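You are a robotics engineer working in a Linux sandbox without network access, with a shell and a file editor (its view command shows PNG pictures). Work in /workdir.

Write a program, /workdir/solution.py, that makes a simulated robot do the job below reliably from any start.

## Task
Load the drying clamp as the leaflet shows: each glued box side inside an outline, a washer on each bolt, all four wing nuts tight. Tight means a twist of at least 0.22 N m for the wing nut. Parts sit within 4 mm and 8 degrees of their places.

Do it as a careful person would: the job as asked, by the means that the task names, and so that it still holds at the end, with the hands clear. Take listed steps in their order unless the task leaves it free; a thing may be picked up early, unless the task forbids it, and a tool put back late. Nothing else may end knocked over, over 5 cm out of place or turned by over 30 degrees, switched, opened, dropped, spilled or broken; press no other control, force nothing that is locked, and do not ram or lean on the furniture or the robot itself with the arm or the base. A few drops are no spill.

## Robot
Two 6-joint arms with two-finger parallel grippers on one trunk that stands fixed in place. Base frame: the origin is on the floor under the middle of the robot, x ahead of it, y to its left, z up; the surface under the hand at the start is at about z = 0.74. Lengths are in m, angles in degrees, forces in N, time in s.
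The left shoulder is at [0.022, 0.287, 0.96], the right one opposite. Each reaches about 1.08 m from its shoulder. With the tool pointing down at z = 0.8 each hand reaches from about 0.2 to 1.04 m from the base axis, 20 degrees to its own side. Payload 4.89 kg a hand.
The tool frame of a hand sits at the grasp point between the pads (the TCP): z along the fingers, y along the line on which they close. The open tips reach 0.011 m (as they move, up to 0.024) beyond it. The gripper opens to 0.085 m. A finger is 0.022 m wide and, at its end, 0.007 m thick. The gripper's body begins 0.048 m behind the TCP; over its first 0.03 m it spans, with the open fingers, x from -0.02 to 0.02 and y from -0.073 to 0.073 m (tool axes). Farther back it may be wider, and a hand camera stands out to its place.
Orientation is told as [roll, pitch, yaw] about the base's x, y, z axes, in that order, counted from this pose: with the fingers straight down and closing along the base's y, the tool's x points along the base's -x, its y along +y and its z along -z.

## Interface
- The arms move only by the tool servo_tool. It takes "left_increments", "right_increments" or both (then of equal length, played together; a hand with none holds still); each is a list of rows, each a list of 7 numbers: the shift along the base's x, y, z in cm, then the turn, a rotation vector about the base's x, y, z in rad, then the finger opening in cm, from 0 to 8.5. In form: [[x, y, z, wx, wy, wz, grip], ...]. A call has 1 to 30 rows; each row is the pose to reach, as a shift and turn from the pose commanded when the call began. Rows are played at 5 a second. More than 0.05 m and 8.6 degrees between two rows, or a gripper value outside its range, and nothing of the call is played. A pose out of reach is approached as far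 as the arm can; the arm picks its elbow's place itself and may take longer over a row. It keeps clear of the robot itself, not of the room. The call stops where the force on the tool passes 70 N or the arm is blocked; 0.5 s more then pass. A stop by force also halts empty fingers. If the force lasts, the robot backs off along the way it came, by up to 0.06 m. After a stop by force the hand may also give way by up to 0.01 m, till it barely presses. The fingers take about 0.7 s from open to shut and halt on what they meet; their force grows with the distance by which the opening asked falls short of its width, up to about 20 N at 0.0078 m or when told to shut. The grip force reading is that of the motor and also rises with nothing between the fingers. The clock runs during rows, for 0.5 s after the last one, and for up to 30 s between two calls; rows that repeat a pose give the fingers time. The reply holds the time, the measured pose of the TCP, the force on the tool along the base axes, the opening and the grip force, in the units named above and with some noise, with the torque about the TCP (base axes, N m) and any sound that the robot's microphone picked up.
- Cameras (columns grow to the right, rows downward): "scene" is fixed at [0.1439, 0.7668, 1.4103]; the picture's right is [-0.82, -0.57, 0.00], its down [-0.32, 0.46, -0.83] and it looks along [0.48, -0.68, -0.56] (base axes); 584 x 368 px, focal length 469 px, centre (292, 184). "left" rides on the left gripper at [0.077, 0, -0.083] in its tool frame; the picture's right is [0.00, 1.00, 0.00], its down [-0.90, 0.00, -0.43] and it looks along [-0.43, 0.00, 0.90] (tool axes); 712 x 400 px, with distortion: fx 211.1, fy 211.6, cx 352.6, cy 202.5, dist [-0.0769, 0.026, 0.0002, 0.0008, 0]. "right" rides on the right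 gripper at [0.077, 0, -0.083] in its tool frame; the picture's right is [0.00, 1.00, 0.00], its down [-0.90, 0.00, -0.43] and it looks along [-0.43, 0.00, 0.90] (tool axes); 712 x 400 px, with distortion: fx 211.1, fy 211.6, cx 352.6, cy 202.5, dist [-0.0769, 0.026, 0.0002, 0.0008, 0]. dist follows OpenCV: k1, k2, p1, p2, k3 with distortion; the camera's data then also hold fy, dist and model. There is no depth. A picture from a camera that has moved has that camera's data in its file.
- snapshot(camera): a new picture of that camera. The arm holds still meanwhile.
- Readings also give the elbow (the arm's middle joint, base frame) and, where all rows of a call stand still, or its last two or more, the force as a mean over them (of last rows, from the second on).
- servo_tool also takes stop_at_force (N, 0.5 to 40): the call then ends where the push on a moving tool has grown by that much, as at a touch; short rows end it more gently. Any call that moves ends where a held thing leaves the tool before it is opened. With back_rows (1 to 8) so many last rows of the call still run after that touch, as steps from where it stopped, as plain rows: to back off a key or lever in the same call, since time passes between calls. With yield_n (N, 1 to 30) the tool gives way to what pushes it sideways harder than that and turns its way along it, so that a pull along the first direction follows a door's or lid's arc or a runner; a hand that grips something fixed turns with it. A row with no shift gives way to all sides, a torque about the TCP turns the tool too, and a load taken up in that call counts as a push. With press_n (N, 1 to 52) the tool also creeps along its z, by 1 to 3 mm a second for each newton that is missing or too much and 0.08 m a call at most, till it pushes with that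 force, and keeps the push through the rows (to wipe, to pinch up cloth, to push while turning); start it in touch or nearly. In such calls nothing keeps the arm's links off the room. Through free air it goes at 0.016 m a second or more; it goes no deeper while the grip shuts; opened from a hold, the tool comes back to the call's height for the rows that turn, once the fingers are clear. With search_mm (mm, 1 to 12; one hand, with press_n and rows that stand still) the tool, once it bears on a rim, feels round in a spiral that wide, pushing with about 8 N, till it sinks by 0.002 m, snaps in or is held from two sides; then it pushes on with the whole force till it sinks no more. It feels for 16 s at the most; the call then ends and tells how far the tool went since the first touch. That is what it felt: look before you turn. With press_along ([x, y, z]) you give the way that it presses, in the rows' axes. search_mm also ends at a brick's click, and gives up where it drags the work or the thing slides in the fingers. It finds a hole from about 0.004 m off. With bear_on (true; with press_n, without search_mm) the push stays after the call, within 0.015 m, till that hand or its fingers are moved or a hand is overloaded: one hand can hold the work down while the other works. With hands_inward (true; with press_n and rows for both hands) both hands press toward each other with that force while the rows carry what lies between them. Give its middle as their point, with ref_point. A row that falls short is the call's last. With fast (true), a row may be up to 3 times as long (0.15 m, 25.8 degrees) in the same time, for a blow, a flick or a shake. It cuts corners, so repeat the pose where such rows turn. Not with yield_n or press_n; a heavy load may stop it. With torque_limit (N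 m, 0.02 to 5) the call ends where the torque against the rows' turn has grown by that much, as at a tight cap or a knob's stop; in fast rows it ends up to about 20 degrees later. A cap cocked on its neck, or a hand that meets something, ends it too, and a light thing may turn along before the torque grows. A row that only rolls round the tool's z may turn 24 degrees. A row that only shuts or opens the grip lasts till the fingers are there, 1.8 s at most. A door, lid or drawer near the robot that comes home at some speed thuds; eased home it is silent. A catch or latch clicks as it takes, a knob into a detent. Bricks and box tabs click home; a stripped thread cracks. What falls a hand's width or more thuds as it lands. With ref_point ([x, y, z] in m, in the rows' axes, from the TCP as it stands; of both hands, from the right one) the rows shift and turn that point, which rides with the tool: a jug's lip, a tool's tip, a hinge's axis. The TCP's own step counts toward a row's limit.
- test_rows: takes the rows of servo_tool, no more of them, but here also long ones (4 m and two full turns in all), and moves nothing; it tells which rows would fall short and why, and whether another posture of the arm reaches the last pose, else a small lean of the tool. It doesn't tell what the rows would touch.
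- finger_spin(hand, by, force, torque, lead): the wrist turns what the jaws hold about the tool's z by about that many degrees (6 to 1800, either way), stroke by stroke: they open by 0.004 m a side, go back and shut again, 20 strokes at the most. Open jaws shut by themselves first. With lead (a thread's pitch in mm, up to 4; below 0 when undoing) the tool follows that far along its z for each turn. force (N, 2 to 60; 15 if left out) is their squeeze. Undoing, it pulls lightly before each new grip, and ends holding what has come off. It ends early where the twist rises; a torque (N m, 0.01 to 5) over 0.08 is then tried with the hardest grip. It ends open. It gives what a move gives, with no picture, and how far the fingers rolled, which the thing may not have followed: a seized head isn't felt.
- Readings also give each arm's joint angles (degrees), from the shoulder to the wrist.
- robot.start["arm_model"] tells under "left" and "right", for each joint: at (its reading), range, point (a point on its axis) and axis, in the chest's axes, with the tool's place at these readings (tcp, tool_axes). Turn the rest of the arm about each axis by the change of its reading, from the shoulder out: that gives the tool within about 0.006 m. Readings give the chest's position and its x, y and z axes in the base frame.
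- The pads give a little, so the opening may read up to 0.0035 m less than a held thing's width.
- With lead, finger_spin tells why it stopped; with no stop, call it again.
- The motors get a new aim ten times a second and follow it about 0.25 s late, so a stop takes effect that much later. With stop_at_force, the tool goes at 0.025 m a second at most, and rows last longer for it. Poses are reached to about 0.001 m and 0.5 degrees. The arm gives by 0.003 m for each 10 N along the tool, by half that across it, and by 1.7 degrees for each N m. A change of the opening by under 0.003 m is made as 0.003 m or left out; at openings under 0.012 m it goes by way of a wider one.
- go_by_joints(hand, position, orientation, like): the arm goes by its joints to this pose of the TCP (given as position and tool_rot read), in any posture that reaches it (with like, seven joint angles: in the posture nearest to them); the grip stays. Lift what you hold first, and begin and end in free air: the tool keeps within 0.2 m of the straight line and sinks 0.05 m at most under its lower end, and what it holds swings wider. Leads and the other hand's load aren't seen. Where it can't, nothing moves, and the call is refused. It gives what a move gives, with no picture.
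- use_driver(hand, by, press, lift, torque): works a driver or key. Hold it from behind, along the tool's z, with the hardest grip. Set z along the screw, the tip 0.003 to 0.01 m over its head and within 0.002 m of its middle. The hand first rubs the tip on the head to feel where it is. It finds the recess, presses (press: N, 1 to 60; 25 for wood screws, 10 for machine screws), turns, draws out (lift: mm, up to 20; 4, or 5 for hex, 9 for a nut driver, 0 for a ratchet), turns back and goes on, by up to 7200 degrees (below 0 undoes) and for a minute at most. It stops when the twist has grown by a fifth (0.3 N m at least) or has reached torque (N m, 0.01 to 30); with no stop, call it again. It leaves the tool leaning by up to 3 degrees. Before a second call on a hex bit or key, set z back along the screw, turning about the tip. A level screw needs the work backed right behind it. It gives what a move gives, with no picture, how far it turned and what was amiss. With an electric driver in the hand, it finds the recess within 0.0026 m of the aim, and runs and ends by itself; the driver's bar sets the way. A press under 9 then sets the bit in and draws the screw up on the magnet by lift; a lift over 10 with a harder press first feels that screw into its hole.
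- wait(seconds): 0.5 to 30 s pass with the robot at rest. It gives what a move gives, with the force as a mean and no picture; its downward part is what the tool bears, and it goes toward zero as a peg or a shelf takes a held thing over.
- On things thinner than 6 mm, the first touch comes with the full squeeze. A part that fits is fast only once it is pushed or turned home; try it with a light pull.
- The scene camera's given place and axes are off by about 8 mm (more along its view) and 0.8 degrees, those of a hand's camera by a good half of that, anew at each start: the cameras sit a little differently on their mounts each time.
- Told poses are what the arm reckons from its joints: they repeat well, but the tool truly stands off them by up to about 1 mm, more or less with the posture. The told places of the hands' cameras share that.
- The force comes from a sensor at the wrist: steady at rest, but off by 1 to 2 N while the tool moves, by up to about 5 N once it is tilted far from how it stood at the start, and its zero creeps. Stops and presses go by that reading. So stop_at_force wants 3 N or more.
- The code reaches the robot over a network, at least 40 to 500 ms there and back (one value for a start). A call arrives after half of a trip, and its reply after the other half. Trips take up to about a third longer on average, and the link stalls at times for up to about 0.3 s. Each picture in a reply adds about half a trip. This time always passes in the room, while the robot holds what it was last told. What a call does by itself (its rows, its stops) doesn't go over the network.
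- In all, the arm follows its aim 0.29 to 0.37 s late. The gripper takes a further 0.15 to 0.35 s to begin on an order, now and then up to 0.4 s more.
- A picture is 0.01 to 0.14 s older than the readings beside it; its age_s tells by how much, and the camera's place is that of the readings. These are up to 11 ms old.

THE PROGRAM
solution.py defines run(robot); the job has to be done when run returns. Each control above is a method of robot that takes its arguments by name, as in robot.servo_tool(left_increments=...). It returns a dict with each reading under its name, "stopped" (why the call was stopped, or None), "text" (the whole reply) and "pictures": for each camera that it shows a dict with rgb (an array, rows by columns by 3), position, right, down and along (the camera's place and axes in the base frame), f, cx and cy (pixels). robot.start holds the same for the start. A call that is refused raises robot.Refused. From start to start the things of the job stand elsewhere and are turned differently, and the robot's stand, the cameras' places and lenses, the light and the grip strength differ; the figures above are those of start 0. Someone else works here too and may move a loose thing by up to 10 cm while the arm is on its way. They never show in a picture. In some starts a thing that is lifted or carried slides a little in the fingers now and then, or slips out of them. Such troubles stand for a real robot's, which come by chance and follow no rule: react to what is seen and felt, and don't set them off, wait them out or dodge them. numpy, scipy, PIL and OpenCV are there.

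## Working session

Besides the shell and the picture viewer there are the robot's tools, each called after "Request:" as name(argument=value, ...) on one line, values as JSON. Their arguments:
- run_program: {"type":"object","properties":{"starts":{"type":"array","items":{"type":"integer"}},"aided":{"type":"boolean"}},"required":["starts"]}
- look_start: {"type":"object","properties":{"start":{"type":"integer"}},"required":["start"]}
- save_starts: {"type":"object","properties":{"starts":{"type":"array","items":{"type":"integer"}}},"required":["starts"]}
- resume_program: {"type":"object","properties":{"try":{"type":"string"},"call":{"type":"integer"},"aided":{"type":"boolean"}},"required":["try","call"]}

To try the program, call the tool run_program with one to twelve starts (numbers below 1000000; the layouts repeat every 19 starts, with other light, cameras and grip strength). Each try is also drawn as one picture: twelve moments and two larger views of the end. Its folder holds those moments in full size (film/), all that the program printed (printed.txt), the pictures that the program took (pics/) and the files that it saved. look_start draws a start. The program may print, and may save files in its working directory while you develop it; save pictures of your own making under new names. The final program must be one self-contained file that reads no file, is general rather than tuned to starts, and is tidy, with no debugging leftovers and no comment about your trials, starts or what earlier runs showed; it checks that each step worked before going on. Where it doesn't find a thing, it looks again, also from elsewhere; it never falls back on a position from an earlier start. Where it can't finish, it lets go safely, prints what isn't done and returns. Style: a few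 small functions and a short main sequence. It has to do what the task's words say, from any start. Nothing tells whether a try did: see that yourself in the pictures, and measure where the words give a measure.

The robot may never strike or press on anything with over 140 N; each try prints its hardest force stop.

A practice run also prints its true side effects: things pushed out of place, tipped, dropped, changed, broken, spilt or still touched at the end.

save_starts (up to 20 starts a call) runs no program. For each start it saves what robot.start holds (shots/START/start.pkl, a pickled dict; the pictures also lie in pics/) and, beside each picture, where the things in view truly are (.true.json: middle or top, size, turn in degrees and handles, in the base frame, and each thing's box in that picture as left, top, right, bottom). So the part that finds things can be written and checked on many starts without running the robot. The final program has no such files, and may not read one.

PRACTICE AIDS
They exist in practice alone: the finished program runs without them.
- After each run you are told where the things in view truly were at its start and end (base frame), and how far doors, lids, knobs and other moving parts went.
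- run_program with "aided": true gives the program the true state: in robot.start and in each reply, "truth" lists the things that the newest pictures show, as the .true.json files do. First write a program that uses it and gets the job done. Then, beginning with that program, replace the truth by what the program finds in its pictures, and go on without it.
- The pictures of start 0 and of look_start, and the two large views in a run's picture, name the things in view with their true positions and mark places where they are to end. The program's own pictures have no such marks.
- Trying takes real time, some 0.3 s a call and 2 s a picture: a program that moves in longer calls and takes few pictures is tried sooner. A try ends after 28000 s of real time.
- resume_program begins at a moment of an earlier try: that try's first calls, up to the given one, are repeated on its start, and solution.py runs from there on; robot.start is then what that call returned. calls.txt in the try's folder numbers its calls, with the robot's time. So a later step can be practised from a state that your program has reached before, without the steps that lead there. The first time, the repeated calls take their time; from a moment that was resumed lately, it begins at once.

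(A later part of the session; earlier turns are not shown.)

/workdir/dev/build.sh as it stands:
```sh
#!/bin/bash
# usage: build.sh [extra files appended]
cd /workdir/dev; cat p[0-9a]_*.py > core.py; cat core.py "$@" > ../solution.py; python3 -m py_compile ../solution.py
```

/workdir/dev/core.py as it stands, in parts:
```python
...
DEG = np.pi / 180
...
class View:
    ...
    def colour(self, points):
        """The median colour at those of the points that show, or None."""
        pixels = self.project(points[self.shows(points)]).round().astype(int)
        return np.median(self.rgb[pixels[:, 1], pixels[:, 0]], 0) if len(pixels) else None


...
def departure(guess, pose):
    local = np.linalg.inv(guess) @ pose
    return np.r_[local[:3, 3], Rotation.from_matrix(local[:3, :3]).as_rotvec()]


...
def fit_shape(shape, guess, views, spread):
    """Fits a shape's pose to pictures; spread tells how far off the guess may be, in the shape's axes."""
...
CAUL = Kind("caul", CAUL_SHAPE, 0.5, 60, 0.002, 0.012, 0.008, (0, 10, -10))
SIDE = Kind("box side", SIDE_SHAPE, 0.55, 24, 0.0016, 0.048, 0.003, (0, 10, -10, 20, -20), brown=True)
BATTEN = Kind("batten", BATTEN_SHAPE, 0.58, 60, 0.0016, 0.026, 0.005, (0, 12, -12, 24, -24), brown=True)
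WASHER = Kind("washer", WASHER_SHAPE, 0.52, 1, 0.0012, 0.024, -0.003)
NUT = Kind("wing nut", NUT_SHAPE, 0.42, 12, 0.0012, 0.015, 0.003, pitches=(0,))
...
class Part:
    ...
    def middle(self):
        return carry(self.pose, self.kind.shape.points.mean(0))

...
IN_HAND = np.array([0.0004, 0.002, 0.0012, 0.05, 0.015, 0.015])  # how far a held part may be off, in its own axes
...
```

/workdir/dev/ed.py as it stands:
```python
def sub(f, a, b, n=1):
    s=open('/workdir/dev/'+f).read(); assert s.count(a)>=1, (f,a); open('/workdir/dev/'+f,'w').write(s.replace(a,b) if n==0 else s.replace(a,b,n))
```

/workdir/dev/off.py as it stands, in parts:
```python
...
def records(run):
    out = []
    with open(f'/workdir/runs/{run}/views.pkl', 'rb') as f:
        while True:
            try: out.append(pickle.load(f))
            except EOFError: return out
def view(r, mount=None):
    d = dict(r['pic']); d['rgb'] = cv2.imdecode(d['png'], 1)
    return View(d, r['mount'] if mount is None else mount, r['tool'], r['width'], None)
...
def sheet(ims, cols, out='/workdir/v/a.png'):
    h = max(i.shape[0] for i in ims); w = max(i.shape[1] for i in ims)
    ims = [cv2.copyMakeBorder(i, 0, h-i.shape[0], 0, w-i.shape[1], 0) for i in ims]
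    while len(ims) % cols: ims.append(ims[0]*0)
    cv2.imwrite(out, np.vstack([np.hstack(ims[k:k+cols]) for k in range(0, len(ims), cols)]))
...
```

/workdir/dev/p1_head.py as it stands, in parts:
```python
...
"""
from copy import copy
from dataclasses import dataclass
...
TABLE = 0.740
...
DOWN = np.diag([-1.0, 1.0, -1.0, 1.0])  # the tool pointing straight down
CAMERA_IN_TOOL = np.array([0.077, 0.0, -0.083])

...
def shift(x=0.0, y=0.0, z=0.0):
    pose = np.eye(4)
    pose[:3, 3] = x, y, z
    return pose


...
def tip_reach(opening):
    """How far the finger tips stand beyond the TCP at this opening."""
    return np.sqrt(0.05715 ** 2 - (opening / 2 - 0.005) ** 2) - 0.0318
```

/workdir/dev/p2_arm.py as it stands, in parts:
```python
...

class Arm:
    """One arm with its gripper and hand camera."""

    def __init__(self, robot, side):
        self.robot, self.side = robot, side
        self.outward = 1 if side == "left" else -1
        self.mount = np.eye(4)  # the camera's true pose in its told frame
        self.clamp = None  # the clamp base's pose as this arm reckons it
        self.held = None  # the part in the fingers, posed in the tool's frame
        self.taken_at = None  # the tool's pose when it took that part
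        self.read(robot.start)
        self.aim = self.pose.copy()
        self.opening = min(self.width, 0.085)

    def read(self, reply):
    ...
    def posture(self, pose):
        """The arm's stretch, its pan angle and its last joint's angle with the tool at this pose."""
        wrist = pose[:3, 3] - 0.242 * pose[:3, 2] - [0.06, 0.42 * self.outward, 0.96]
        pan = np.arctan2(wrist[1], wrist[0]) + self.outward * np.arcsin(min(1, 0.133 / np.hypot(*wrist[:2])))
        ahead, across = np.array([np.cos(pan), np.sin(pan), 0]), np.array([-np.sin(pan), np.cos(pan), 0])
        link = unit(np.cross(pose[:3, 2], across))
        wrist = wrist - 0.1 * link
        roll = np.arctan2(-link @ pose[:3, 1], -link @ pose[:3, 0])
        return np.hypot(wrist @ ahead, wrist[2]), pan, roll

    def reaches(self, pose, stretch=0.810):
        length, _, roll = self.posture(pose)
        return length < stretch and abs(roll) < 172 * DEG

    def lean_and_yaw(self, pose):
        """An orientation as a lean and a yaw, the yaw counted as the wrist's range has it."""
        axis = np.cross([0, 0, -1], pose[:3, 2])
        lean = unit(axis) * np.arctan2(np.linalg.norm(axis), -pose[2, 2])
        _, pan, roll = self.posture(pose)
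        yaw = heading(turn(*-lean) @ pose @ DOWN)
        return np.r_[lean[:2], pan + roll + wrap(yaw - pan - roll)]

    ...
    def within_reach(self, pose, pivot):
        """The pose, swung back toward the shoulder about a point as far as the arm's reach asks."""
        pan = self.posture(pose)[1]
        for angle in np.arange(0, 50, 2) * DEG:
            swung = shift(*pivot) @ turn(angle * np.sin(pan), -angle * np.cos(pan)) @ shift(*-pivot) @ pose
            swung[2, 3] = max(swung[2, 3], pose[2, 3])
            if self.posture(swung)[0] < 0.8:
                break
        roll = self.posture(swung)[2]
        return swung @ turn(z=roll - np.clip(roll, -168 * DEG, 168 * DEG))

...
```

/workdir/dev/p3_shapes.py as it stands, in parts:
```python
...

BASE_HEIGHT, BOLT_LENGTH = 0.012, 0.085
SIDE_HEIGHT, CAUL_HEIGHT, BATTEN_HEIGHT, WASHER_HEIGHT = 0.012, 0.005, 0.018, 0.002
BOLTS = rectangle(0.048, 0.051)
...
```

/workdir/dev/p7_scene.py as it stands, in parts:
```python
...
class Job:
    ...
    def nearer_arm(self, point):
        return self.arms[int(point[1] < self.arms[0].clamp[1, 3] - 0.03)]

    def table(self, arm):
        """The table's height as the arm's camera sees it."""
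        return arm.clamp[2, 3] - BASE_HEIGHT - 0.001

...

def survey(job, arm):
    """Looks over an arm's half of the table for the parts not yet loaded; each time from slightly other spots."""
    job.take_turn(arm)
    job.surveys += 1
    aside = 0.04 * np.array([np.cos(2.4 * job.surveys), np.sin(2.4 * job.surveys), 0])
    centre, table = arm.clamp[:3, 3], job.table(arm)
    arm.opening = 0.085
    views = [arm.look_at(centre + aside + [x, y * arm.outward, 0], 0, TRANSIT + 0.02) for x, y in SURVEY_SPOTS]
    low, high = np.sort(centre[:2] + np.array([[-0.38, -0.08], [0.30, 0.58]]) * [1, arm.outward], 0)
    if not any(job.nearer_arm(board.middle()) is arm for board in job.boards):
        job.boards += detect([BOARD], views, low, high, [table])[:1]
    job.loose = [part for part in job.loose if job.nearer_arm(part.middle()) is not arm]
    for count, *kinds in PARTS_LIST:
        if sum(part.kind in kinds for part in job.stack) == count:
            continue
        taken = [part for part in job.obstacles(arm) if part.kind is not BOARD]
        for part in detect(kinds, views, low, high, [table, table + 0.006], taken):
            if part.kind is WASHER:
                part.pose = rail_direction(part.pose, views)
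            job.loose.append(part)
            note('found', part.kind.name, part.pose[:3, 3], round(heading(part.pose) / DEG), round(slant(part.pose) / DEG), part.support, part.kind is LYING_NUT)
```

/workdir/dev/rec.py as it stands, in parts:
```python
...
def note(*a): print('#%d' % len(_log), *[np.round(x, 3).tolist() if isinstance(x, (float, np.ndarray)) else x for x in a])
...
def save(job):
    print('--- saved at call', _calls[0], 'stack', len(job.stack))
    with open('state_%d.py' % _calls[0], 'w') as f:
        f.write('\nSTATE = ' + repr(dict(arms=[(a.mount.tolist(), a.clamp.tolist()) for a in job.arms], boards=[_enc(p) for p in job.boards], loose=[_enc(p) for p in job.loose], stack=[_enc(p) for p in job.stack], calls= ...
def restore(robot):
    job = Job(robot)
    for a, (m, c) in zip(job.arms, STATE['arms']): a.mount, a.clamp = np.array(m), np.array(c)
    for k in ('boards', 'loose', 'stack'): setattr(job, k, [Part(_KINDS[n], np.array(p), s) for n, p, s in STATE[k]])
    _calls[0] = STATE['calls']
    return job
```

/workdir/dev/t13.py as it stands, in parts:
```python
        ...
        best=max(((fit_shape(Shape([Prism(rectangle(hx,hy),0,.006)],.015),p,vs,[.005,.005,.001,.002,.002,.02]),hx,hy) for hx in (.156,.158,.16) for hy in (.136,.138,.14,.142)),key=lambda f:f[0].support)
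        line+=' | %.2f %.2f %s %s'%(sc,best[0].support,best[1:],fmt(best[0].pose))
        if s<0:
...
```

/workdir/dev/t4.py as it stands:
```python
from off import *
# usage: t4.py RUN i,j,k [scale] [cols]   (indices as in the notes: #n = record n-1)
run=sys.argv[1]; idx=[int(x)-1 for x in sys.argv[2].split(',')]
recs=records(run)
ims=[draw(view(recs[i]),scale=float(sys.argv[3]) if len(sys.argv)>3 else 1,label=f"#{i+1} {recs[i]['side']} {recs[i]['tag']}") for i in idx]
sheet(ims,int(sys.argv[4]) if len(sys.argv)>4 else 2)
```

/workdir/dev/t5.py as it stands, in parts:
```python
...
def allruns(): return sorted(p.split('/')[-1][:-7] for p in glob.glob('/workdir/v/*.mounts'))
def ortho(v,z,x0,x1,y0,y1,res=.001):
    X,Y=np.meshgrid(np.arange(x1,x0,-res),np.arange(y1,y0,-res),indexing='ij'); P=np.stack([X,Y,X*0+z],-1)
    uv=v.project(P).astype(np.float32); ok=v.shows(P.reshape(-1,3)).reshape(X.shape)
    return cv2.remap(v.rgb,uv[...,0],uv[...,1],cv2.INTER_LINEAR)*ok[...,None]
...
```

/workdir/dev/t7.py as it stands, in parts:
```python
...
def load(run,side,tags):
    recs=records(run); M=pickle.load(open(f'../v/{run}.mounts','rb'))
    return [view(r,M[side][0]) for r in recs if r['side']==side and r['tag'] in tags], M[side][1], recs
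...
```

```bash
cd /workdir; grep -v "found" runs/014_start19/printed.txt | cut -c1-190 | head -120; grep -c . runs/014_start19/calls.txt
```

```text
#5 calibrated left [5.6, -4.5, 3.2, -0.4, -0.2, -0.4] [0.678, 0.013, 0.752] 0.29 3
#10 calibrated right [0.9, 0.6, 2.0, -0.0, 0.1, -0.5] [0.678, 0.011, 0.753] 0.292 4
--- saved at call 55 stack 0
#20 plan right box side [0.651, -0.278, 0.744] [1.2, 1.0, 0.0, 0.1, 1.2, 0.0] 0
#21 confirm box side 0.852 0.852 1.0 [-0.0, -0.2, 0.0, -0.7, 0.5, -0.1] 0.744
#22 confirm box side 0.851 0.852 1.0 [0.0, 0.1, 0.6, -0.0, 0.1, 0.1] 0.745
#22 picked box side short 0.357 width 48.1 [-0.4, 0.3, 0.1]
#23 hold box side 0.859 0.808 [-0.6, 0.9, 0.5, -0.1, -0.1, 0.1] 48.1
#23 clamp 0.564 0.689 [-0.2, 0.7] 0.4
#23 put box side 0.519 [-0.5, -0.3, 1.6] [0.04, -0.08, 0.04]
#24 lies box side 0.719 1.0 [-0.5, -0.4, 0.4, 0.5, 0.1, 0.1]
--- saved at call 80 stack 1
#24 plan right box side [0.556, -0.278, 0.744] [1.2, 1.0, 0.0, 0.1, 1.2] 0
#25 confirm box side 0.899 0.899 1.0 [-0.1, -0.0, -0.2, -0.6, 0.8, 0.0] 0.744
#26 confirm box side 0.875 0.869 1.0 [0.0, -0.1, 0.9, 0.2, 0.1, -0.1] 0.745
#26 picked box side short 0.401 width 48.1 [-1.1, -0.3, 0.6]
#27 hold box side 0.852 0.821 [-0.5, 0.5, 0.2, -0.4, -0.3, -0.1] 48.1
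#27 clamp 0.557 0.724 [-0.2, -0.1] -0.2
#27 put box side 0.343 [-0.7, 0.1, 1.2] [-0.03, -0.1, 0.02]
#28 lies box side 0.665 1.0 [0.2, -0.4, -0.3, -0.0, 0.0, 0.2]
--- saved at call 105 stack 2
#28 plan right caul [0.771, -0.22, 0.746] [0.1, 1.1, 0.1] 0
#29 confirm caul 0.896 0.896 1.0 [0.0, 0.0, 0.0, 0.1, 0.0, 0.0] 0.746
#30 confirm caul 0.896 0.9 0.867 [-0.1, -0.0, 0.1, 0.1, -0.2, 0.0] 0.746
#30 picked caul short -0.665 width 12.1 [-1.2, 0.3, 1.8]
#31 hold caul 0.841 0.64 [-0.5, 0.8, 0.1, -0.4, 0.1, -0.1] 12.1
#31 clamp 0.444 0.133 [1.0, -0.1] -1.0
#31 over [0.0, 0.0] [-0.1, -0.2, -0.3]
#31 put caul 1.36 [0.1, 0.6, 1.4] [-0.06, 0.05, 0.01]
#32 lies caul 0.836 1.0 [0.5, -0.6, 1.4, -0.1, -0.2, 0.1]
--- saved at call 135 stack 3
#32 plan right box side [0.666, -0.385, 0.744] [1.2, 1.0, 0.1, 1.2] 0
#33 confirm box side 0.889 0.889 1.0 [0.2, 0.1, 0.5, -0.3, -0.5, -0.1] 0.744
#34 confirm box side 0.882 0.886 1.0 [-0.1, -0.1, 0.5, -0.1, -0.1, 0.0] 0.745
#34 picked box side short -0.219 width 48.1 [-0.6, 0.3, 0.9]
#35 hold box side 0.703 0.833 [0.4, 2.0, -0.8, -2.8, -0.1, -0.1] 48.1
#35 clamp 0.583 0.682 [-0.4, 0.3] 0.0
#36 hold box side 0.588 0.833 [0.2, -0.2, 1.4, -2.3, 0.3, -0.5] 48.1
#36 clamp 0.652 0.669 [-0.5, 0.0] -0.0
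#36 put box side 10.705 [-0.3, -0.5, 1.9] [0.09, -0.08, 0.04]
Mishap: the box side doesn't go down to its place.
#37 clamp 0.619 1.0 [-0.1, 0.4] 0.1
#43 clamp 0.659 1.0 [0.4, 0.2] 0.0
#48 plan right box side [0.666, -0.386, 0.744] [1.2, 1.0, 0.1, 1.2] 0
#49 confirm box side 0.888 0.888 1.0 [0.0, 0.0, 0.7, -0.5, -0.9, -0.0] 0.745
#50 confirm box side 0.864 0.866 1.0 [-0.4, -0.0, 0.1, 0.2, 0.4, 0.0] 0.745
#50 picked box side short -0.061 width 48.4 [-0.5, -0.3, 0.7]
#51 hold box side 0.681 0.821 [0.4, 2.1, -0.4, -0.1, -0.1, -0.2] 48.1
#51 clamp 0.58 0.691 [-0.4, 0.4] 0.1
#52 hold box side 0.76 0.821 [-0.6, -1.7, -2.2, -2.0, -0.6, 0.3] 48.1
#52 clamp 0.612 0.71 [-0.5, 0.4] 0.1
#53 hold box side 0.827 0.833 [-0.2, -0.0, -1.3, 1.5, -0.1, -0.1] 48.1
#53 clamp 0.602 0.713 [-0.5, 0.4] 0.1
#53 put box side 1.704 [-0.4, 0.1, 1.6] [-0.02, -0.09, 0.03]
#54 lies box side 0.826 1.0 [1.1, 1.6, 2.7, -2.1, 0.5, -0.2]
--- saved at call 236 stack 4
#54 plan right box side [0.575, -0.361, 0.744] [1.2, 1.0, 1.2] 0
#55 confirm box side 0.906 0.906 1.0 [0.2, -0.1, 1.1, -1.0, -1.3, -0.1] 0.745
#56 confirm box side 0.884 0.874 1.0 [-0.2, 0.1, 0.0, 0.0, -0.0, 0.0] 0.745
#56 picked box side short -0.566 width 48.1 [0.0, 0.4, 0.5]
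#57 hold box side 0.856 0.821 [-0.7, 0.7, -0.0, 0.1, -0.2, -0.1] 48.1
#57 clamp 0.565 0.719 [0.7, 0.0] -0.0
#57 put box side 1.238 [-0.4, -0.7, 1.4] [0.08, -0.08, 0.0]
#58 lies box side 0.684 1.0 [1.2, -0.2, 1.3, -0.1, 1.0, -0.2]
--- saved at call 265 stack 5
#58 plan left caul [0.602, 0.342, 0.746] [0.1, 1.1] 0
#59 confirm caul 0.862 0.862 1.0 [-0.0, 0.2, 0.3, 0.4, -0.1, -0.0] 0.746
#60 confirm caul 0.847 0.835 0.888 [-0.1, 0.0, -0.1, 0.1, -0.1, 0.0] 0.746
#60 picked caul short 0.158 width 12.1 [0.2, 0.1, 0.5]
#61 hold caul 0.79 0.66 [-0.1, 1.4, -0.0, -0.3, 0.2, 0.0] 12.1
#61 clamp 0.741 0.195 [-0.5, 0.7] 0.1
#61 over [0.0, 0.0] [0.4, -0.4, -0.9]
#61 put caul 2.684 [1.1, -0.5, -0.8] [0.08, 0.22, -0.04]
#62 lies caul 0.839 1.0 [0.7, 0.7, 2.7, -0.0, 0.0, 0.3]
--- saved at call 299 stack 6
#62 plan right box side [0.5, -0.437, 0.741] [1.2, 1.2] 0
   [call 301 stopped: stopped in row 11 (right hand): the arm was blocked; the commanded pose is now the measured one]
Mishap: the right arm was stopped: stopped in row 11 (right hand): the arm was blocked; the commanded pose is now the measured one.
#63 clamp 0.485 1.0 [-0.2, -0.0] 0.0
#69 clamp 0.577 1.0 [0.3, 0.0] -0.0
#74 plan right box side [0.655, -0.161, 0.745] [1.2, 31.2] 0
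#75 confirm box side 0.728 0.728 1.0 [-0.4, 1.0, 3.2, -3.4, -0.2, -0.1] 0.748
#76 confirm box side 0.745 0.817 1.0 [0.2, -0.2, -2.4, 3.6, -0.2, 0.0] 0.745
#76 picked box side short 0.09 width 48.1 [-0.7, -0.1, 0.7]
#77 hold box side 0.755 0.833 [-0.5, -0.3, -0.2, 0.1, -0.3, -0.1] 48.1
#77 clamp 0.522 0.72 [-0.5, 0.2] 0.1
#77 put box side 2.762 [0.2, 0.5, 0.5] [-0.07, 0.02, 0.01]
#78 lies box side 0.867 1.0 [0.2, -0.1, 2.0, -0.3, 0.2, -0.1]
--- saved at call 353 stack 7
#78 plan right box side [0.5, -0.438, 0.741] [31.2] 0
   [call 355 stopped: stopped in row 3 (right hand): the arm was blocked (forearm on something outside); the commanded pose is now the measured one]
Mishap: the right arm was stopped: stopped in row 3 (right hand): the arm was blocked (forearm on something outside); the commanded pose is now the measured one.
#79 clamp 0.48 1.0 [-0.0, 0.0] 0.0
#85 clamp 0.565 1.0 [0.3, -0.1] -0.0
#90 plan right box side [0.5, -0.438, 0.741] [61.2] 0
   [call 384 stopped: stopped in row 13 (right hand): the arm was blocked; the commanded pose is now the measured one]
Mishap: the right arm was stopped: stopped in row 13 (right hand): the arm was blocked; the commanded pose is now the measured one.
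#91 clamp 0.485 1.0 [-0.4, 0.1] -0.0
#97 clamp 0.557 1.0 [0.0, -0.1] 0.0
#102 plan right box side [0.5, -0.437, 0.741] [91.2] 0
   [call 413 stopped: stopped in row 11 (right hand): the arm was blocked (forearm on something outside); the commanded pose is now the measured one]
Mishap: the right arm was stopped: stopped in row 11 (right hand): the arm was blocked (forearm on something outside); the commanded pose is now the measured one.
#103 clamp 0.494 1.0 [-0.3, -0.1] -0.0
#109 clamp 0.594 1.0 [0.2, -0.1] 0.0
#114 plan right box side [0.5, -0.437, 0.741] [121.2] 0
   [call 442 stopped: stopped in row 11 (right hand): the arm was blocked; the commanded pose is now the measured one]
Mishap: the right arm was stopped: stopped in row 11 (right hand): the arm was blocked; the commanded pose is now the measured one.
#115 clamp 0.462 1.0 [-0.1, -0.3] -0.1
#121 clamp 0.545 1.0 [0.2, -0.1] 0.0
#126 plan right box side [0.5, -0.437, 0.741] [151.2] 0
   [call 471 stopped: stopped in row 12 (right hand): the arm was blocked (forearm on something outside); the commanded pose is now the measured one]
Mishap: the right arm was stopped: stopped in row 12 (right hand): the arm was blocked (forearm on something outside); the commanded pose is now the measured one.
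#127 clamp 0.483 1.0 [-0.0, 0.0] 0.1
#133 clamp 0.551 1.0 [0.2, 0.1] -0.0
#138 plan right box side [0.5, -0.437, 0.741] [181.2] 0
   [call 500 stopped: stopped in row 12 (right hand): the arm was blocked; the commanded pose is now the measured one]
Mishap: the right arm was stopped: stopped in row 12 (right hand): the arm was blocked; the commanded pose is now the measured one.
#139 clamp 0.491 1.0 [-0.1, 0.1] 0.0
#145 clamp 0.583 1.0 [0.1, -0.1] 0.1
#150 plan right box side [0.5, -0.438, 0.741] [211.2] 0
558
```

View /workdir/runs/014_start19/film.png

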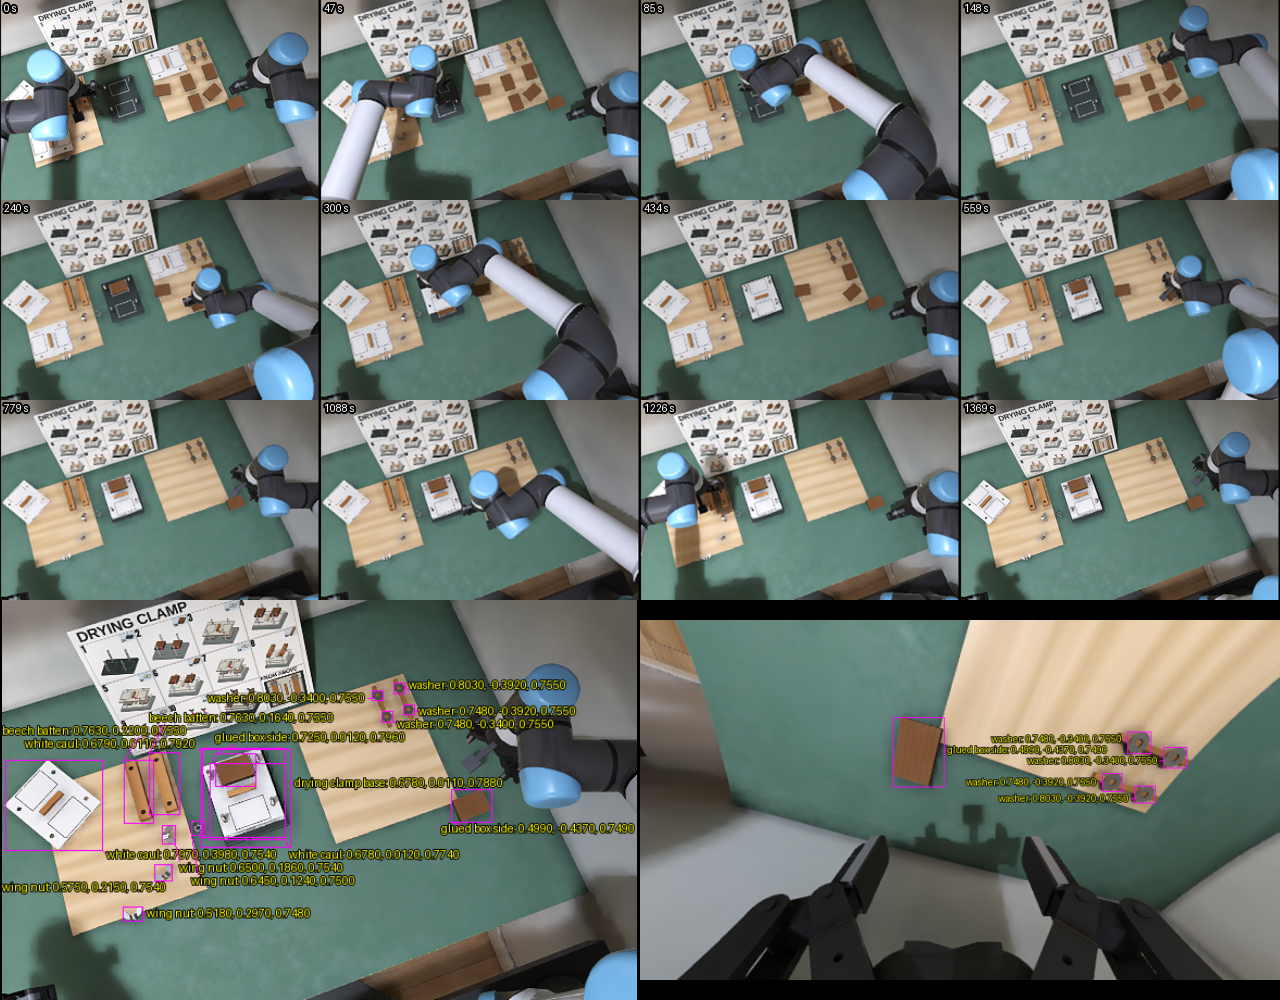

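```bash
cd /workdir; for d in runs/010_* runs/011_* runs/012* runs/013* runs/014*; do echo $d $(ls -l --time-style=+%T $d/pics | awk 'NR==2{a=$6} END{print a,$6,NR}') $(ls -l --time-style=+%T $d/solution.py $d/printed.txt| awk '{print $6}') $(tail -1 $d/calls.txt); done; cd dev; python3 t4.py 014_start19 35,36,51,52,53,54 1 2
```

```text
runs/010_start20 00:00:00 00:00:00 53 02:17:01 02:15:28 59 104.7 s servo_tool
runs/010_start21 00:00:00 00:00:00 53 02:17:24 02:15:58 59 99.7 s servo_tool
runs/010_start22 00:00:00 00:00:00 53 02:18:01 02:16:27 60 113.0 s servo_tool
runs/010_start23 00:00:00 00:00:00 53 02:17:00 02:15:29 59 98.2 s servo_tool
runs/010_start24 00:00:00 00:00:00 53 02:16:59 02:15:28 59 103.8 s servo_tool
runs/010_start25 00:00:00 00:00:00 53 02:17:29 02:16:00 60 104.3 s servo_tool
runs/010_start26 00:00:00 00:00:00 53 02:17:01 02:15:28 60 102.9 s servo_tool
runs/010_start27 00:00:00 00:00:00 53 02:17:28 02:15:57 59 106.0 s servo_tool
runs/010_start28 00:00:00 00:00:00 53 02:17:35 02:16:00 60 118.1 s servo_tool
runs/011_start29 00:00:00 00:00:00 53 02:21:13 02:19:25 59 98.5 s servo_tool
runs/011_start30 00:00:00 00:00:00 53 02:21:54 02:20:02 60 102.5 s servo_tool
runs/011_start31 00:00:00 00:00:00 53 02:21:29 02:19:26 59 119.1 s servo_tool
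runs/011_start32 00:00:00 00:00:00 53 02:21:57 02:20:05 60 106.8 s servo_tool
runs/011_start33 00:00:00 00:00:00 53 02:21:12 02:19:26 59 93.5 s servo_tool
runs/011_start34 00:00:00 00:00:00 53 02:21:53 02:20:05 60 99.6 s servo_tool
runs/011_start35 00:00:00 00:00:00 53 02:21:54 02:20:06 60 99.5 s servo_tool
runs/011_start36 00:00:00 00:00:00 53 02:21:37 02:19:25 60 127.9 s servo_tool
runs/012_start19 00:00:00 00:00:00 79 03:09:35 03:01:18 151 323.9 s snapshot
runs/013_start19 00:00:00 00:00:00 59 03:23:01 03:17:20 88 230.3 s snapshot
runs/014_start19 00:00:00 00:00:00 331 03:59:49 03:24:58 558 1369.2 s servo_tool
```

View /workdir/v/a.png

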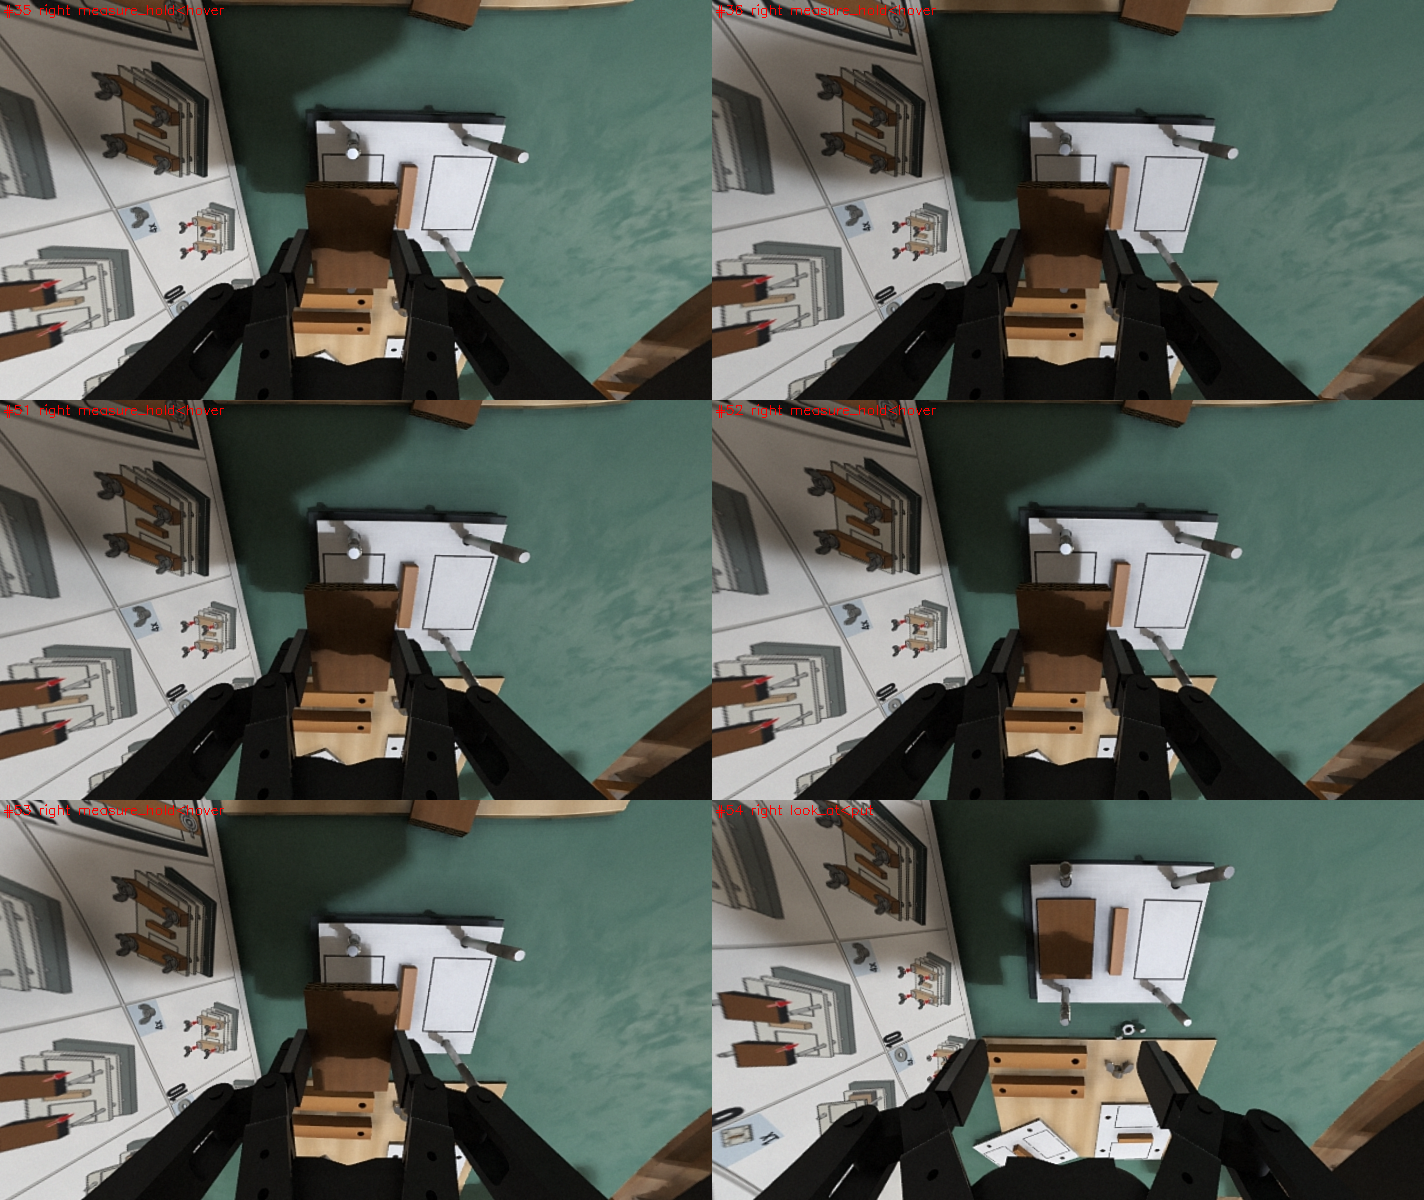

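```bash
cd /workdir/dev; cat t5.py | head -40; cat t7.py | head -20; cat > t17.py <<'EOF'
from off import *
recs=records('014_start19')
K={k.name:k for k in (SIDE,CAUL,BATTEN,WASHER,NUT)}
first=None
for i,r in enumerate(recs):
    if r['tag'].startswith('measure_hold'):
        k=K[r['held'][0]]
        if not recs[i-1]['tag'].startswith('measure_hold'): first=r['held'][2]
        v=view(r); g=r['tool']@first
        print(i+1,k.name,end=': ')
        for sp in (IN_HAND,IN_HAND*[1,1,3,1,1,1],IN_HAND*[1,3,3,4,2,2]):
            f=fit_shape(k.shape,g,[v],sp); print(round(f.support,2),np.round(departure(g,f.pose)*np.r_[[1e3]*3,[1/DEG]*3],1)[1:4],end='  ')
        print()
EOF
python3 t17.py
```

```text
from off import *
def allruns(): return sorted(p.split('/')[-1][:-7] for p in glob.glob('/workdir/v/*.mounts'))
def ortho(v,z,x0,x1,y0,y1,res=.001):
    X,Y=np.meshgrid(np.arange(x1,x0,-res),np.arange(y1,y0,-res),indexing='ij'); P=np.stack([X,Y,X*0+z],-1)
    uv=v.project(P).astype(np.float32); ok=v.shows(P.reshape(-1,3)).reshape(X.shape)
    return cv2.remap(v.rgb,uv[...,0],uv[...,1],cv2.INTER_LINEAR)*ok[...,None]
if __name__=='__main__':
    ims=[]
    for run in allruns():
        recs=records(run); M=pickle.load(open(f'../v/{run}.mounts','rb')); b=M['left'][1]
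        r=[r for r in recs if r['side']=='left' and r['tag']=='survey'][0]
        im=draw(view(r,M['left'][0]),scale=1,crop=(130,60,530,340),label=run); ims.append(im)
    sheet(ims,4)
from t5 import *
def load(run,side,tags):
    recs=records(run); M=pickle.load(open(f'../v/{run}.mounts','rb'))
    return [view(r,M[side][0]) for r in recs if r['side']==side and r['tag'] in tags], M[side][1], recs
if __name__=='__main__':
    ims=[]
    for run in sys.argv[1:]:
      for side in ('left','right'):
        vs,b,recs=load(run,side,('over','survey'))
        s=1 if side=='left' else -1
        t=time.time()
        P=Plan(vs,(b[0,3]-.33,b[1,3]+min(-.05*s,.55*s)),(b[0,3]+.3,b[1,3]+max(-.05*s,.55*s)),.0012)
        t1=time.time(); L=P.layer(.756)[:,80:-80,80:-80]; print(t1-t,time.time()-t1)
        ims.append(np.uint8(np.clip(np.dstack([L[0],np.maximum(L[2],L[6]),L[4]]),0,1)*255)[::-1,::-1])
    sheet(ims,2)
23 box side: 0.86 [ 0.9  0.5 -0.1]  0.86 [ 1.   0.6 -0.1]  0.86 [ 1.   0.6 -0.1]  
27 box side: 0.85 [ 0.5  0.2 -0.4]  0.85 [ 0.5  0.2 -0.4]  0.85 [ 0.5  0.2 -0.4]  
31 caul: 0.84 [ 0.8  0.1 -0.4]  0.84 [ 0.8  0.1 -0.4]  0.84 [ 0.8  0.1 -0.4]  
35 box side: 0.7 [ 2.  -0.8 -2.8]  0.81 [ 0.6 -6.3 -0.5]  0.7 [ 2.  -0.8 -2.9]  
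36 box side: 0.59 [ 2.   0.8 -5. ]  0.84 [ 0.7 -6.6 -0.6]  0.84 [ 0.7 -6.6 -0.6]  
51 box side: 0.68 [ 2.1 -0.4 -0.1]  0.78 [ 0.2 -3.2 -2.5]  0.78 [ 0.2 -3.2 -2.5]  
52 box side: 0.76 [ 0.4 -2.6 -2.2]  0.77 [ 0.3 -2.9 -2.3]  0.77 [ 0.3 -2.9 -2.4]  
53 box side: 0.82 [ 0.5 -3.7 -0.5]  0.82 [ 0.3 -4.  -0.7]  0.83 [ 0.3 -4.  -0.7]  
57 box side: 0.86 [ 0.7 -0.   0.1]  0.86 [ 0.7 -0.   0.1]  0.86 [ 0.7 -0.   0.1]  
61 caul: 0.79 [ 1.4 -0.  -0.3]  0.79 [ 1.4 -0.  -0.3]  0.79 [ 1.4 -0.  -0.3]  
77 box side: 0.75 [-0.3 -0.2  0.1]  0.76 [-0.3 -0.2  0.1]  0.77 [0.4 0.7 1. ]  
```

```bash
cd /workdir/dev; cat > t18.py <<'EOF'
from t7 import *
ims=[]
for run in allruns()[:10]:
    tot=0;w=0
    for side in ('left','right'):
        vs,b,recs=load(run,side,('over','survey'))
        for v in vs:
            o=ortho(v,.74,.1,1.3,-1.0,1.0,.004); k=(o.sum(2)>0)[...,None]*1.; tot=tot+o; w=w+k
    im=np.uint8(tot/(w+1e-6))[:,:,::-1].copy()
    for y in np.arange(-.8,.81,.2): cv2.line(im,(int((1-y)/.004),0),(int((1-y)/.004),8),(0,0,255))
    cv2.putText(im,run+' %.2f %.2f'%tuple(b[:2,3]),(3,24),0,.45,(0,0,255),1); ims.append(im)
sheet(ims,3)
EOF
python3 t18.py
```

```text
(no output)
```

View /workdir/v/a.png

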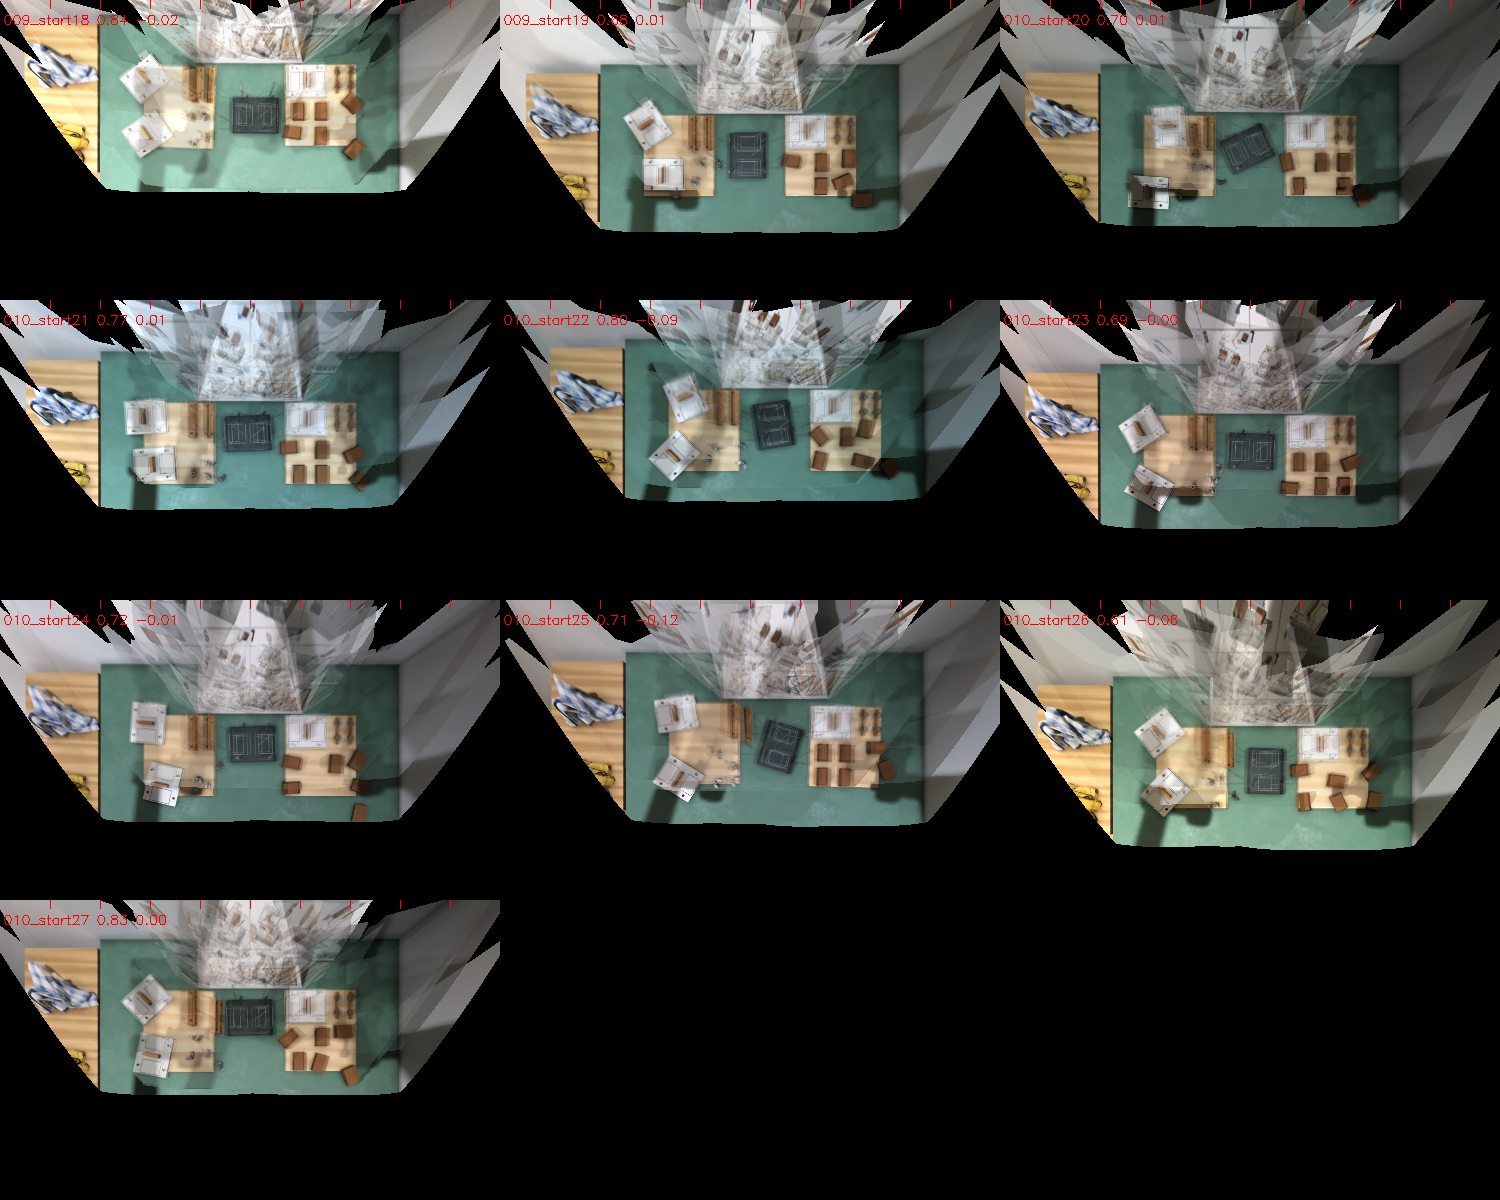

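```bash
cd /workdir/dev; python3 - <<'EOF'
from ed import sub
sub('p1_head.py','- 0.0318','- 0.0329')
sub('p3_shapes.py','BASE_HEIGHT, BOLT_LENGTH = 0.012, 0.085','BASE_HEIGHT, BOLT_LENGTH = 0.014, 0.084')
sub('p3_shapes.py','= 0.012, 0.005, 0.018, 0.002','= 0.012, 0.006, 0.018, 0.002')
sub('p7_scene.py','return arm.clamp[2, 3] - BASE_HEIGHT - 0.001','return arm.clamp[2, 3] - BASE_HEIGHT')
sub('p2_arm.py','''        self.held = None''','''        self.wall = np.inf  # how far out on this arm's side a wall stands
        self.held = None''')
sub('p2_arm.py','''        """The arm's stretch, its pan angle and its last joint's angle with the tool at this pose."""''',
'''        """With the tool at this pose: the arm's stretch, its pan and last joint's angles, its room from the wall."""''')
sub('p2_arm.py','''        return np.hypot(wrist @ ahead, wrist[2]), pan, roll

    def reaches(self, pose, stretch=0.810):
        length, _, roll = self.posture(pose)
        return length < stretch and abs(roll) < 172 * DEG
''','''        room = self.wall - 0.42 - self.outward * (wrist @ ahead) * ahead[1] - FOREARM_BULK
        return Posture(np.hypot(wrist @ ahead, wrist[2]), pan, roll, room)

    def reaches(self, pose):
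        stretch, _, roll, room = self.posture(pose)
        return stretch < 0.81 and abs(roll) < 172 * DEG and room > 0
''')
sub('p2_arm.py','_, pan, roll = self.posture(pose)','_, pan, roll, _ = self.posture(pose)')
sub('p2_arm.py','''class Arm:''','''Posture = namedtuple("Posture", "stretch pan roll room")


class Arm:''')
sub('p1_head.py','from copy import copy','from collections import namedtuple\nfrom copy import copy')
sub('p1_head.py','CAMERA_IN_TOOL =',"FOREARM_BULK = 0.076  # how far the forearm's end stands out from its middle, with a margin\nCAMERA_IN_TOOL =")
sub('p2_arm.py','''        """The pose, swung back toward the shoulder about a point as far as the arm's reach asks."""
        pan = self.posture(pose)[1]
''','''        """The pose, kept off the wall and swung back toward the shoulder about a point as far as the reach asks."""
        while self.posture(pose).room < 0.005:
            pose = shift(y=-0.005 * self.outward) @ pose
        pan = self.posture(pose).pan
''')
import re,glob
for f in glob.glob('p[0-9a]_*.py'):
    s=open(f).read()
    def rep(m): return m.group(1)+'.'+['stretch','pan','roll'][int(m.group(2))]
    s=re.sub(r'(posture\((?:[^()]|\((?:[^()]|\([^()]*\))*\))*\))\[(\d)\]',rep,s); open(f,'w').write(s)
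sub('p7_scene.py','''def survey(job, arm):''','''def table_edge(views, centre, outward):
    """How far out to one side the table's green ends."""
    ways, greens = outward * centre[1] + np.arange(0.42, 0.76, 0.004), []
    for way in ways:
        line = np.linspace([centre[0] - 0.25, outward * way, TABLE], [centre[0] + 0.25, outward * way, TABLE], 40)
        colours = [colour for colour in (view.colour(line) for view in views) if colour is not None]
        greens.append(np.median([green / (red + 1) for red, green, _ in colours]) if colours else greens[-1])
    return ways[gaussian_filter1d(greens, 2, order=1).argmin()]


def survey(job, arm):''')
sub('p7_scene.py','''    if not any(job.nearer_arm(board.middle()) is arm for board in job.boards):''','''    if arm.side == "right" and arm.wall == np.inf:
        arm.wall = table_edge(views, centre, arm.outward)
        note('wall', arm.wall)
    if not any(job.nearer_arm(board.middle()) is arm for board in job.boards):''')
sub('rec.py',"(a.mount.tolist(), a.clamp.tolist()) for a in job.arms]","(a.mount.tolist(), a.clamp.tolist(), min(9., float(a.wall))) for a in job.arms]")
sub('rec.py',"for a, (m, c) in zip(job.arms, STATE['arms']): a.mount, a.clamp = np.array(m), np.array(c)","for a, (m, c, w) in zip(job.arms, STATE['arms']): a.mount, a.clamp, a.wall = np.array(m), np.array(c), w")
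EOF
grep -n "posture(.*\[[012]\]" p[0-9a]_*.py; ./build.sh rec.py; cat t8.py; cat t11.py | head -30; cat t3.py
```

```text
p8_handle.py:44:    for place, tool in sorted(tools, key=lambda entry: abs(arm.posture(entry[1]).roll)):
from t7 import *
K={'side':(SIDE_SHAPE,'glued',np.pi,24),'caul':(CAUL_SHAPE,'white',np.pi,60),'batten':(BATTEN_SHAPE,'beech',np.pi,60),'washer':(WASHER_SHAPE,'washer',0,1)}
def truths(recs,word):
    out=[]
    for r in recs:
        for t in r['truth']:
            if t['name'].startswith(word) and not any(np.hypot(*(np.array(t['centre'][:2])-o['centre'][:2]))<.01 for o in out): out.append(t)
    return out
if __name__=='__main__':
  for run in sys.argv[1:] or allruns():
    for side in ('left','right'):
        vs,b,recs=load(run,side,('over','survey'))
        s=1 if side=='left' else -1
        t=time.time()
        P=Plan(vs,(b[0,3]-.33,b[1,3]+min(-.05*s,.55*s)),(b[0,3]+.3,b[1,3]+max(-.05*s,.55*s)),.0015)
        for kind in (('caul','batten') if s>0 else ('side','caul','washer')):
            shape,word,per,n=K[kind]; T=truths(recs,word)
            zs=(.754,) if kind=='washer' else (.741,.746)
            c=sorted([m for z in zs for m in P.match(shape,shift(z=z),np.arange(n)*per/n,10)],key=lambda m:-m[0])
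            keep=[]
            for sc,p in c:
                if all(distance(p,q)>.015 for _,q in keep): keep.append((sc,p))
            line=''
            for sc,p in keep[:{'side':9,'caul':4,'batten':4,'washer':7}[kind]]:
                f=fit_shape(shape,p,vs,[.002,.002,.003,.05,.05,.05] if kind!='washer' else [.002,.002,.002,.01,.01,.01])
                d=min(np.hypot(*(np.array(t['centre'][:2])-f.pose[:2,3])) for t in T)
                line+=(' %.2f/%.2f(%.1f)'%(sc,f.support,d*1e3) if d<.006 else ' [%.2f/%.2f]'%(sc,f.support))
            print(run[9:],kind,line)
        #print(time.time()-t)
from t8 import *
def refine(shape,pose,views,spread):
    for _ in range(1):
        probes=[Probe(v,shape,pose,2,()) for v in views]
        offsets,trust=np.hstack([p.peaks() for p in probes]); slopes=np.vstack([p.slopes for p in probes]); change=np.zeros(6)
        for _ in range(5):
            w=2*trust/(1+((offsets-slopes@change)/.5)**2)
            change=np.linalg.solve(slopes.T*w@slopes+np.diag(spread**-2.),slopes.T@(w*offsets))
        pose=pose@nudge(change)
    return pose,np.mean(trust*np.exp(-(offsets-slopes@change)**2/.5))
def nut(p):
    p=np.array(p)/1e3; W=p[4:].reshape(-1,2)
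    return Shape([Prism(circle(p[0]),0,p[1])]+[Prism(W,-p[2],p[2],turn(z=a)@turn(x=np.pi/2)) for a in (np.pi/2,-np.pi/2)],.001,[(circle(p[3]),p[1],STEP)])
def caul(p):
    p=np.array(p)/1e3
    return Shape([Prism(rectangle(p[0],p[1]),0,p[2]),Prism(rectangle(p[3],p[4]),p[2],p[2]+p[5])],.004,[(rectangle(p[6],p[7],x),p[2],DARK_LINE) for x in (p[8],-p[8])]+[(circle(p[9],*b),p[2],STEP) for b in rectangle(p[10],p[11])])
def side(p): p=np.array(p)/1e3; return Shape([Prism(rectangle(p[0],p[1]),0,p[2])],.003)
def batten(p): p=np.array(p)/1e3; return Shape([Prism(rectangle(p[0],p[1]),0,p[2])],.003,[(circle(p[3],0,y),p[2],STEP) for y in (p[4],-p[4])])
def washer(p): p=np.array(p)/1e3; return Shape([Prism(circle(p[0]),0,p[1])],.002,[(circle(p[2]),p[1],STEP)])
def base(p):
    p=np.array(p)/1e3
    return Shape([Prism(rectangle(p[0],p[1]),-p[2],0)]+[Prism(circle(p[3],*b),0,p[4]) for b in rectangle(p[5],p[6])],.005,[(rectangle(p[7],p[8],x),0,BRIGHT_LINE) for x in (p[9],-p[9])])
kind=sys.argv[1]; inst=[]
make,P={'nut':(nut,[7.5,10,2,3.7,6.5,2.5,15.5,7,19.3,13,18.8,19,13.5,20.5,6.5,10]),'caul':(caul,[78,64,5,6,28,12,26,37,48,4.7,48,51]),'side':(side,[24,35,12]),'batten':(batten,[13,66,18,4.7,51]),'washer':(washer,[12,2,4.5]),'base':(base,[90,70,12,4,85,48,51,26,37,48])}[kind]
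res=pickle.load(open('../v/nuts_over,survey,close.pkl','rb'))
sh=make(P)
for run in allruns():
  for sd in ('left','right'):
    vs,b,recs=load(run,sd,('close','survey') if kind!='base' else ('cal',))
    if kind=='nut': G=res[run] if sd=='left' else []
from off import *
import re
for run in sys.argv[1:]:
    recs=records(run); B=true_base(recs)
    tops=dict((m[0],float(m[1])) for m in re.findall(r'touch (\w+) \w+ ([\d.]+)',open(f'../runs/{run}/printed.txt').read()))
    mounts={}
    for side in ('left','right'):
        rs=[r for r in recs if r['side']==side and r['tag'] in('cal','over')]
        m,b=fit_mount([view(r) for r in rs],B,tops[side])
        rs+=[r for r in recs if r['side']==side and r['tag']=='survey'][:2]
        m0=np.eye(4); m0[:3,3]=m[:3,3]*[0,0,1]
        m,b=fit_mount([view(r,m0) for r in rs],B,tops[side])
        m,b=fit_mount([view(r,m) for r in rs],b,tops[side]); mounts[side]=(m,b)
        fs=[fit_shape(BASE_SHAPE,b,[view(r,m)],[.001,.001,1e-5,1e-5,1e-5,.01]) for r in rs]
        print(run,side,(departure(np.eye(4),m)*np.r_[[1e3]*3,[1/DEG]*3]).round(2),'dB',(departure(B,b)*np.r_[[1e3]*3,[1/DEG]*3]).round(2)[[0,1,5]],'sup',np.round([f.support for f in fs],2),'d',np.round([distance(f.pose,b)*1e3 for f in fs],1))
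    pickle.dump(mounts,open(f'../v/{run}.mounts','wb'))
```

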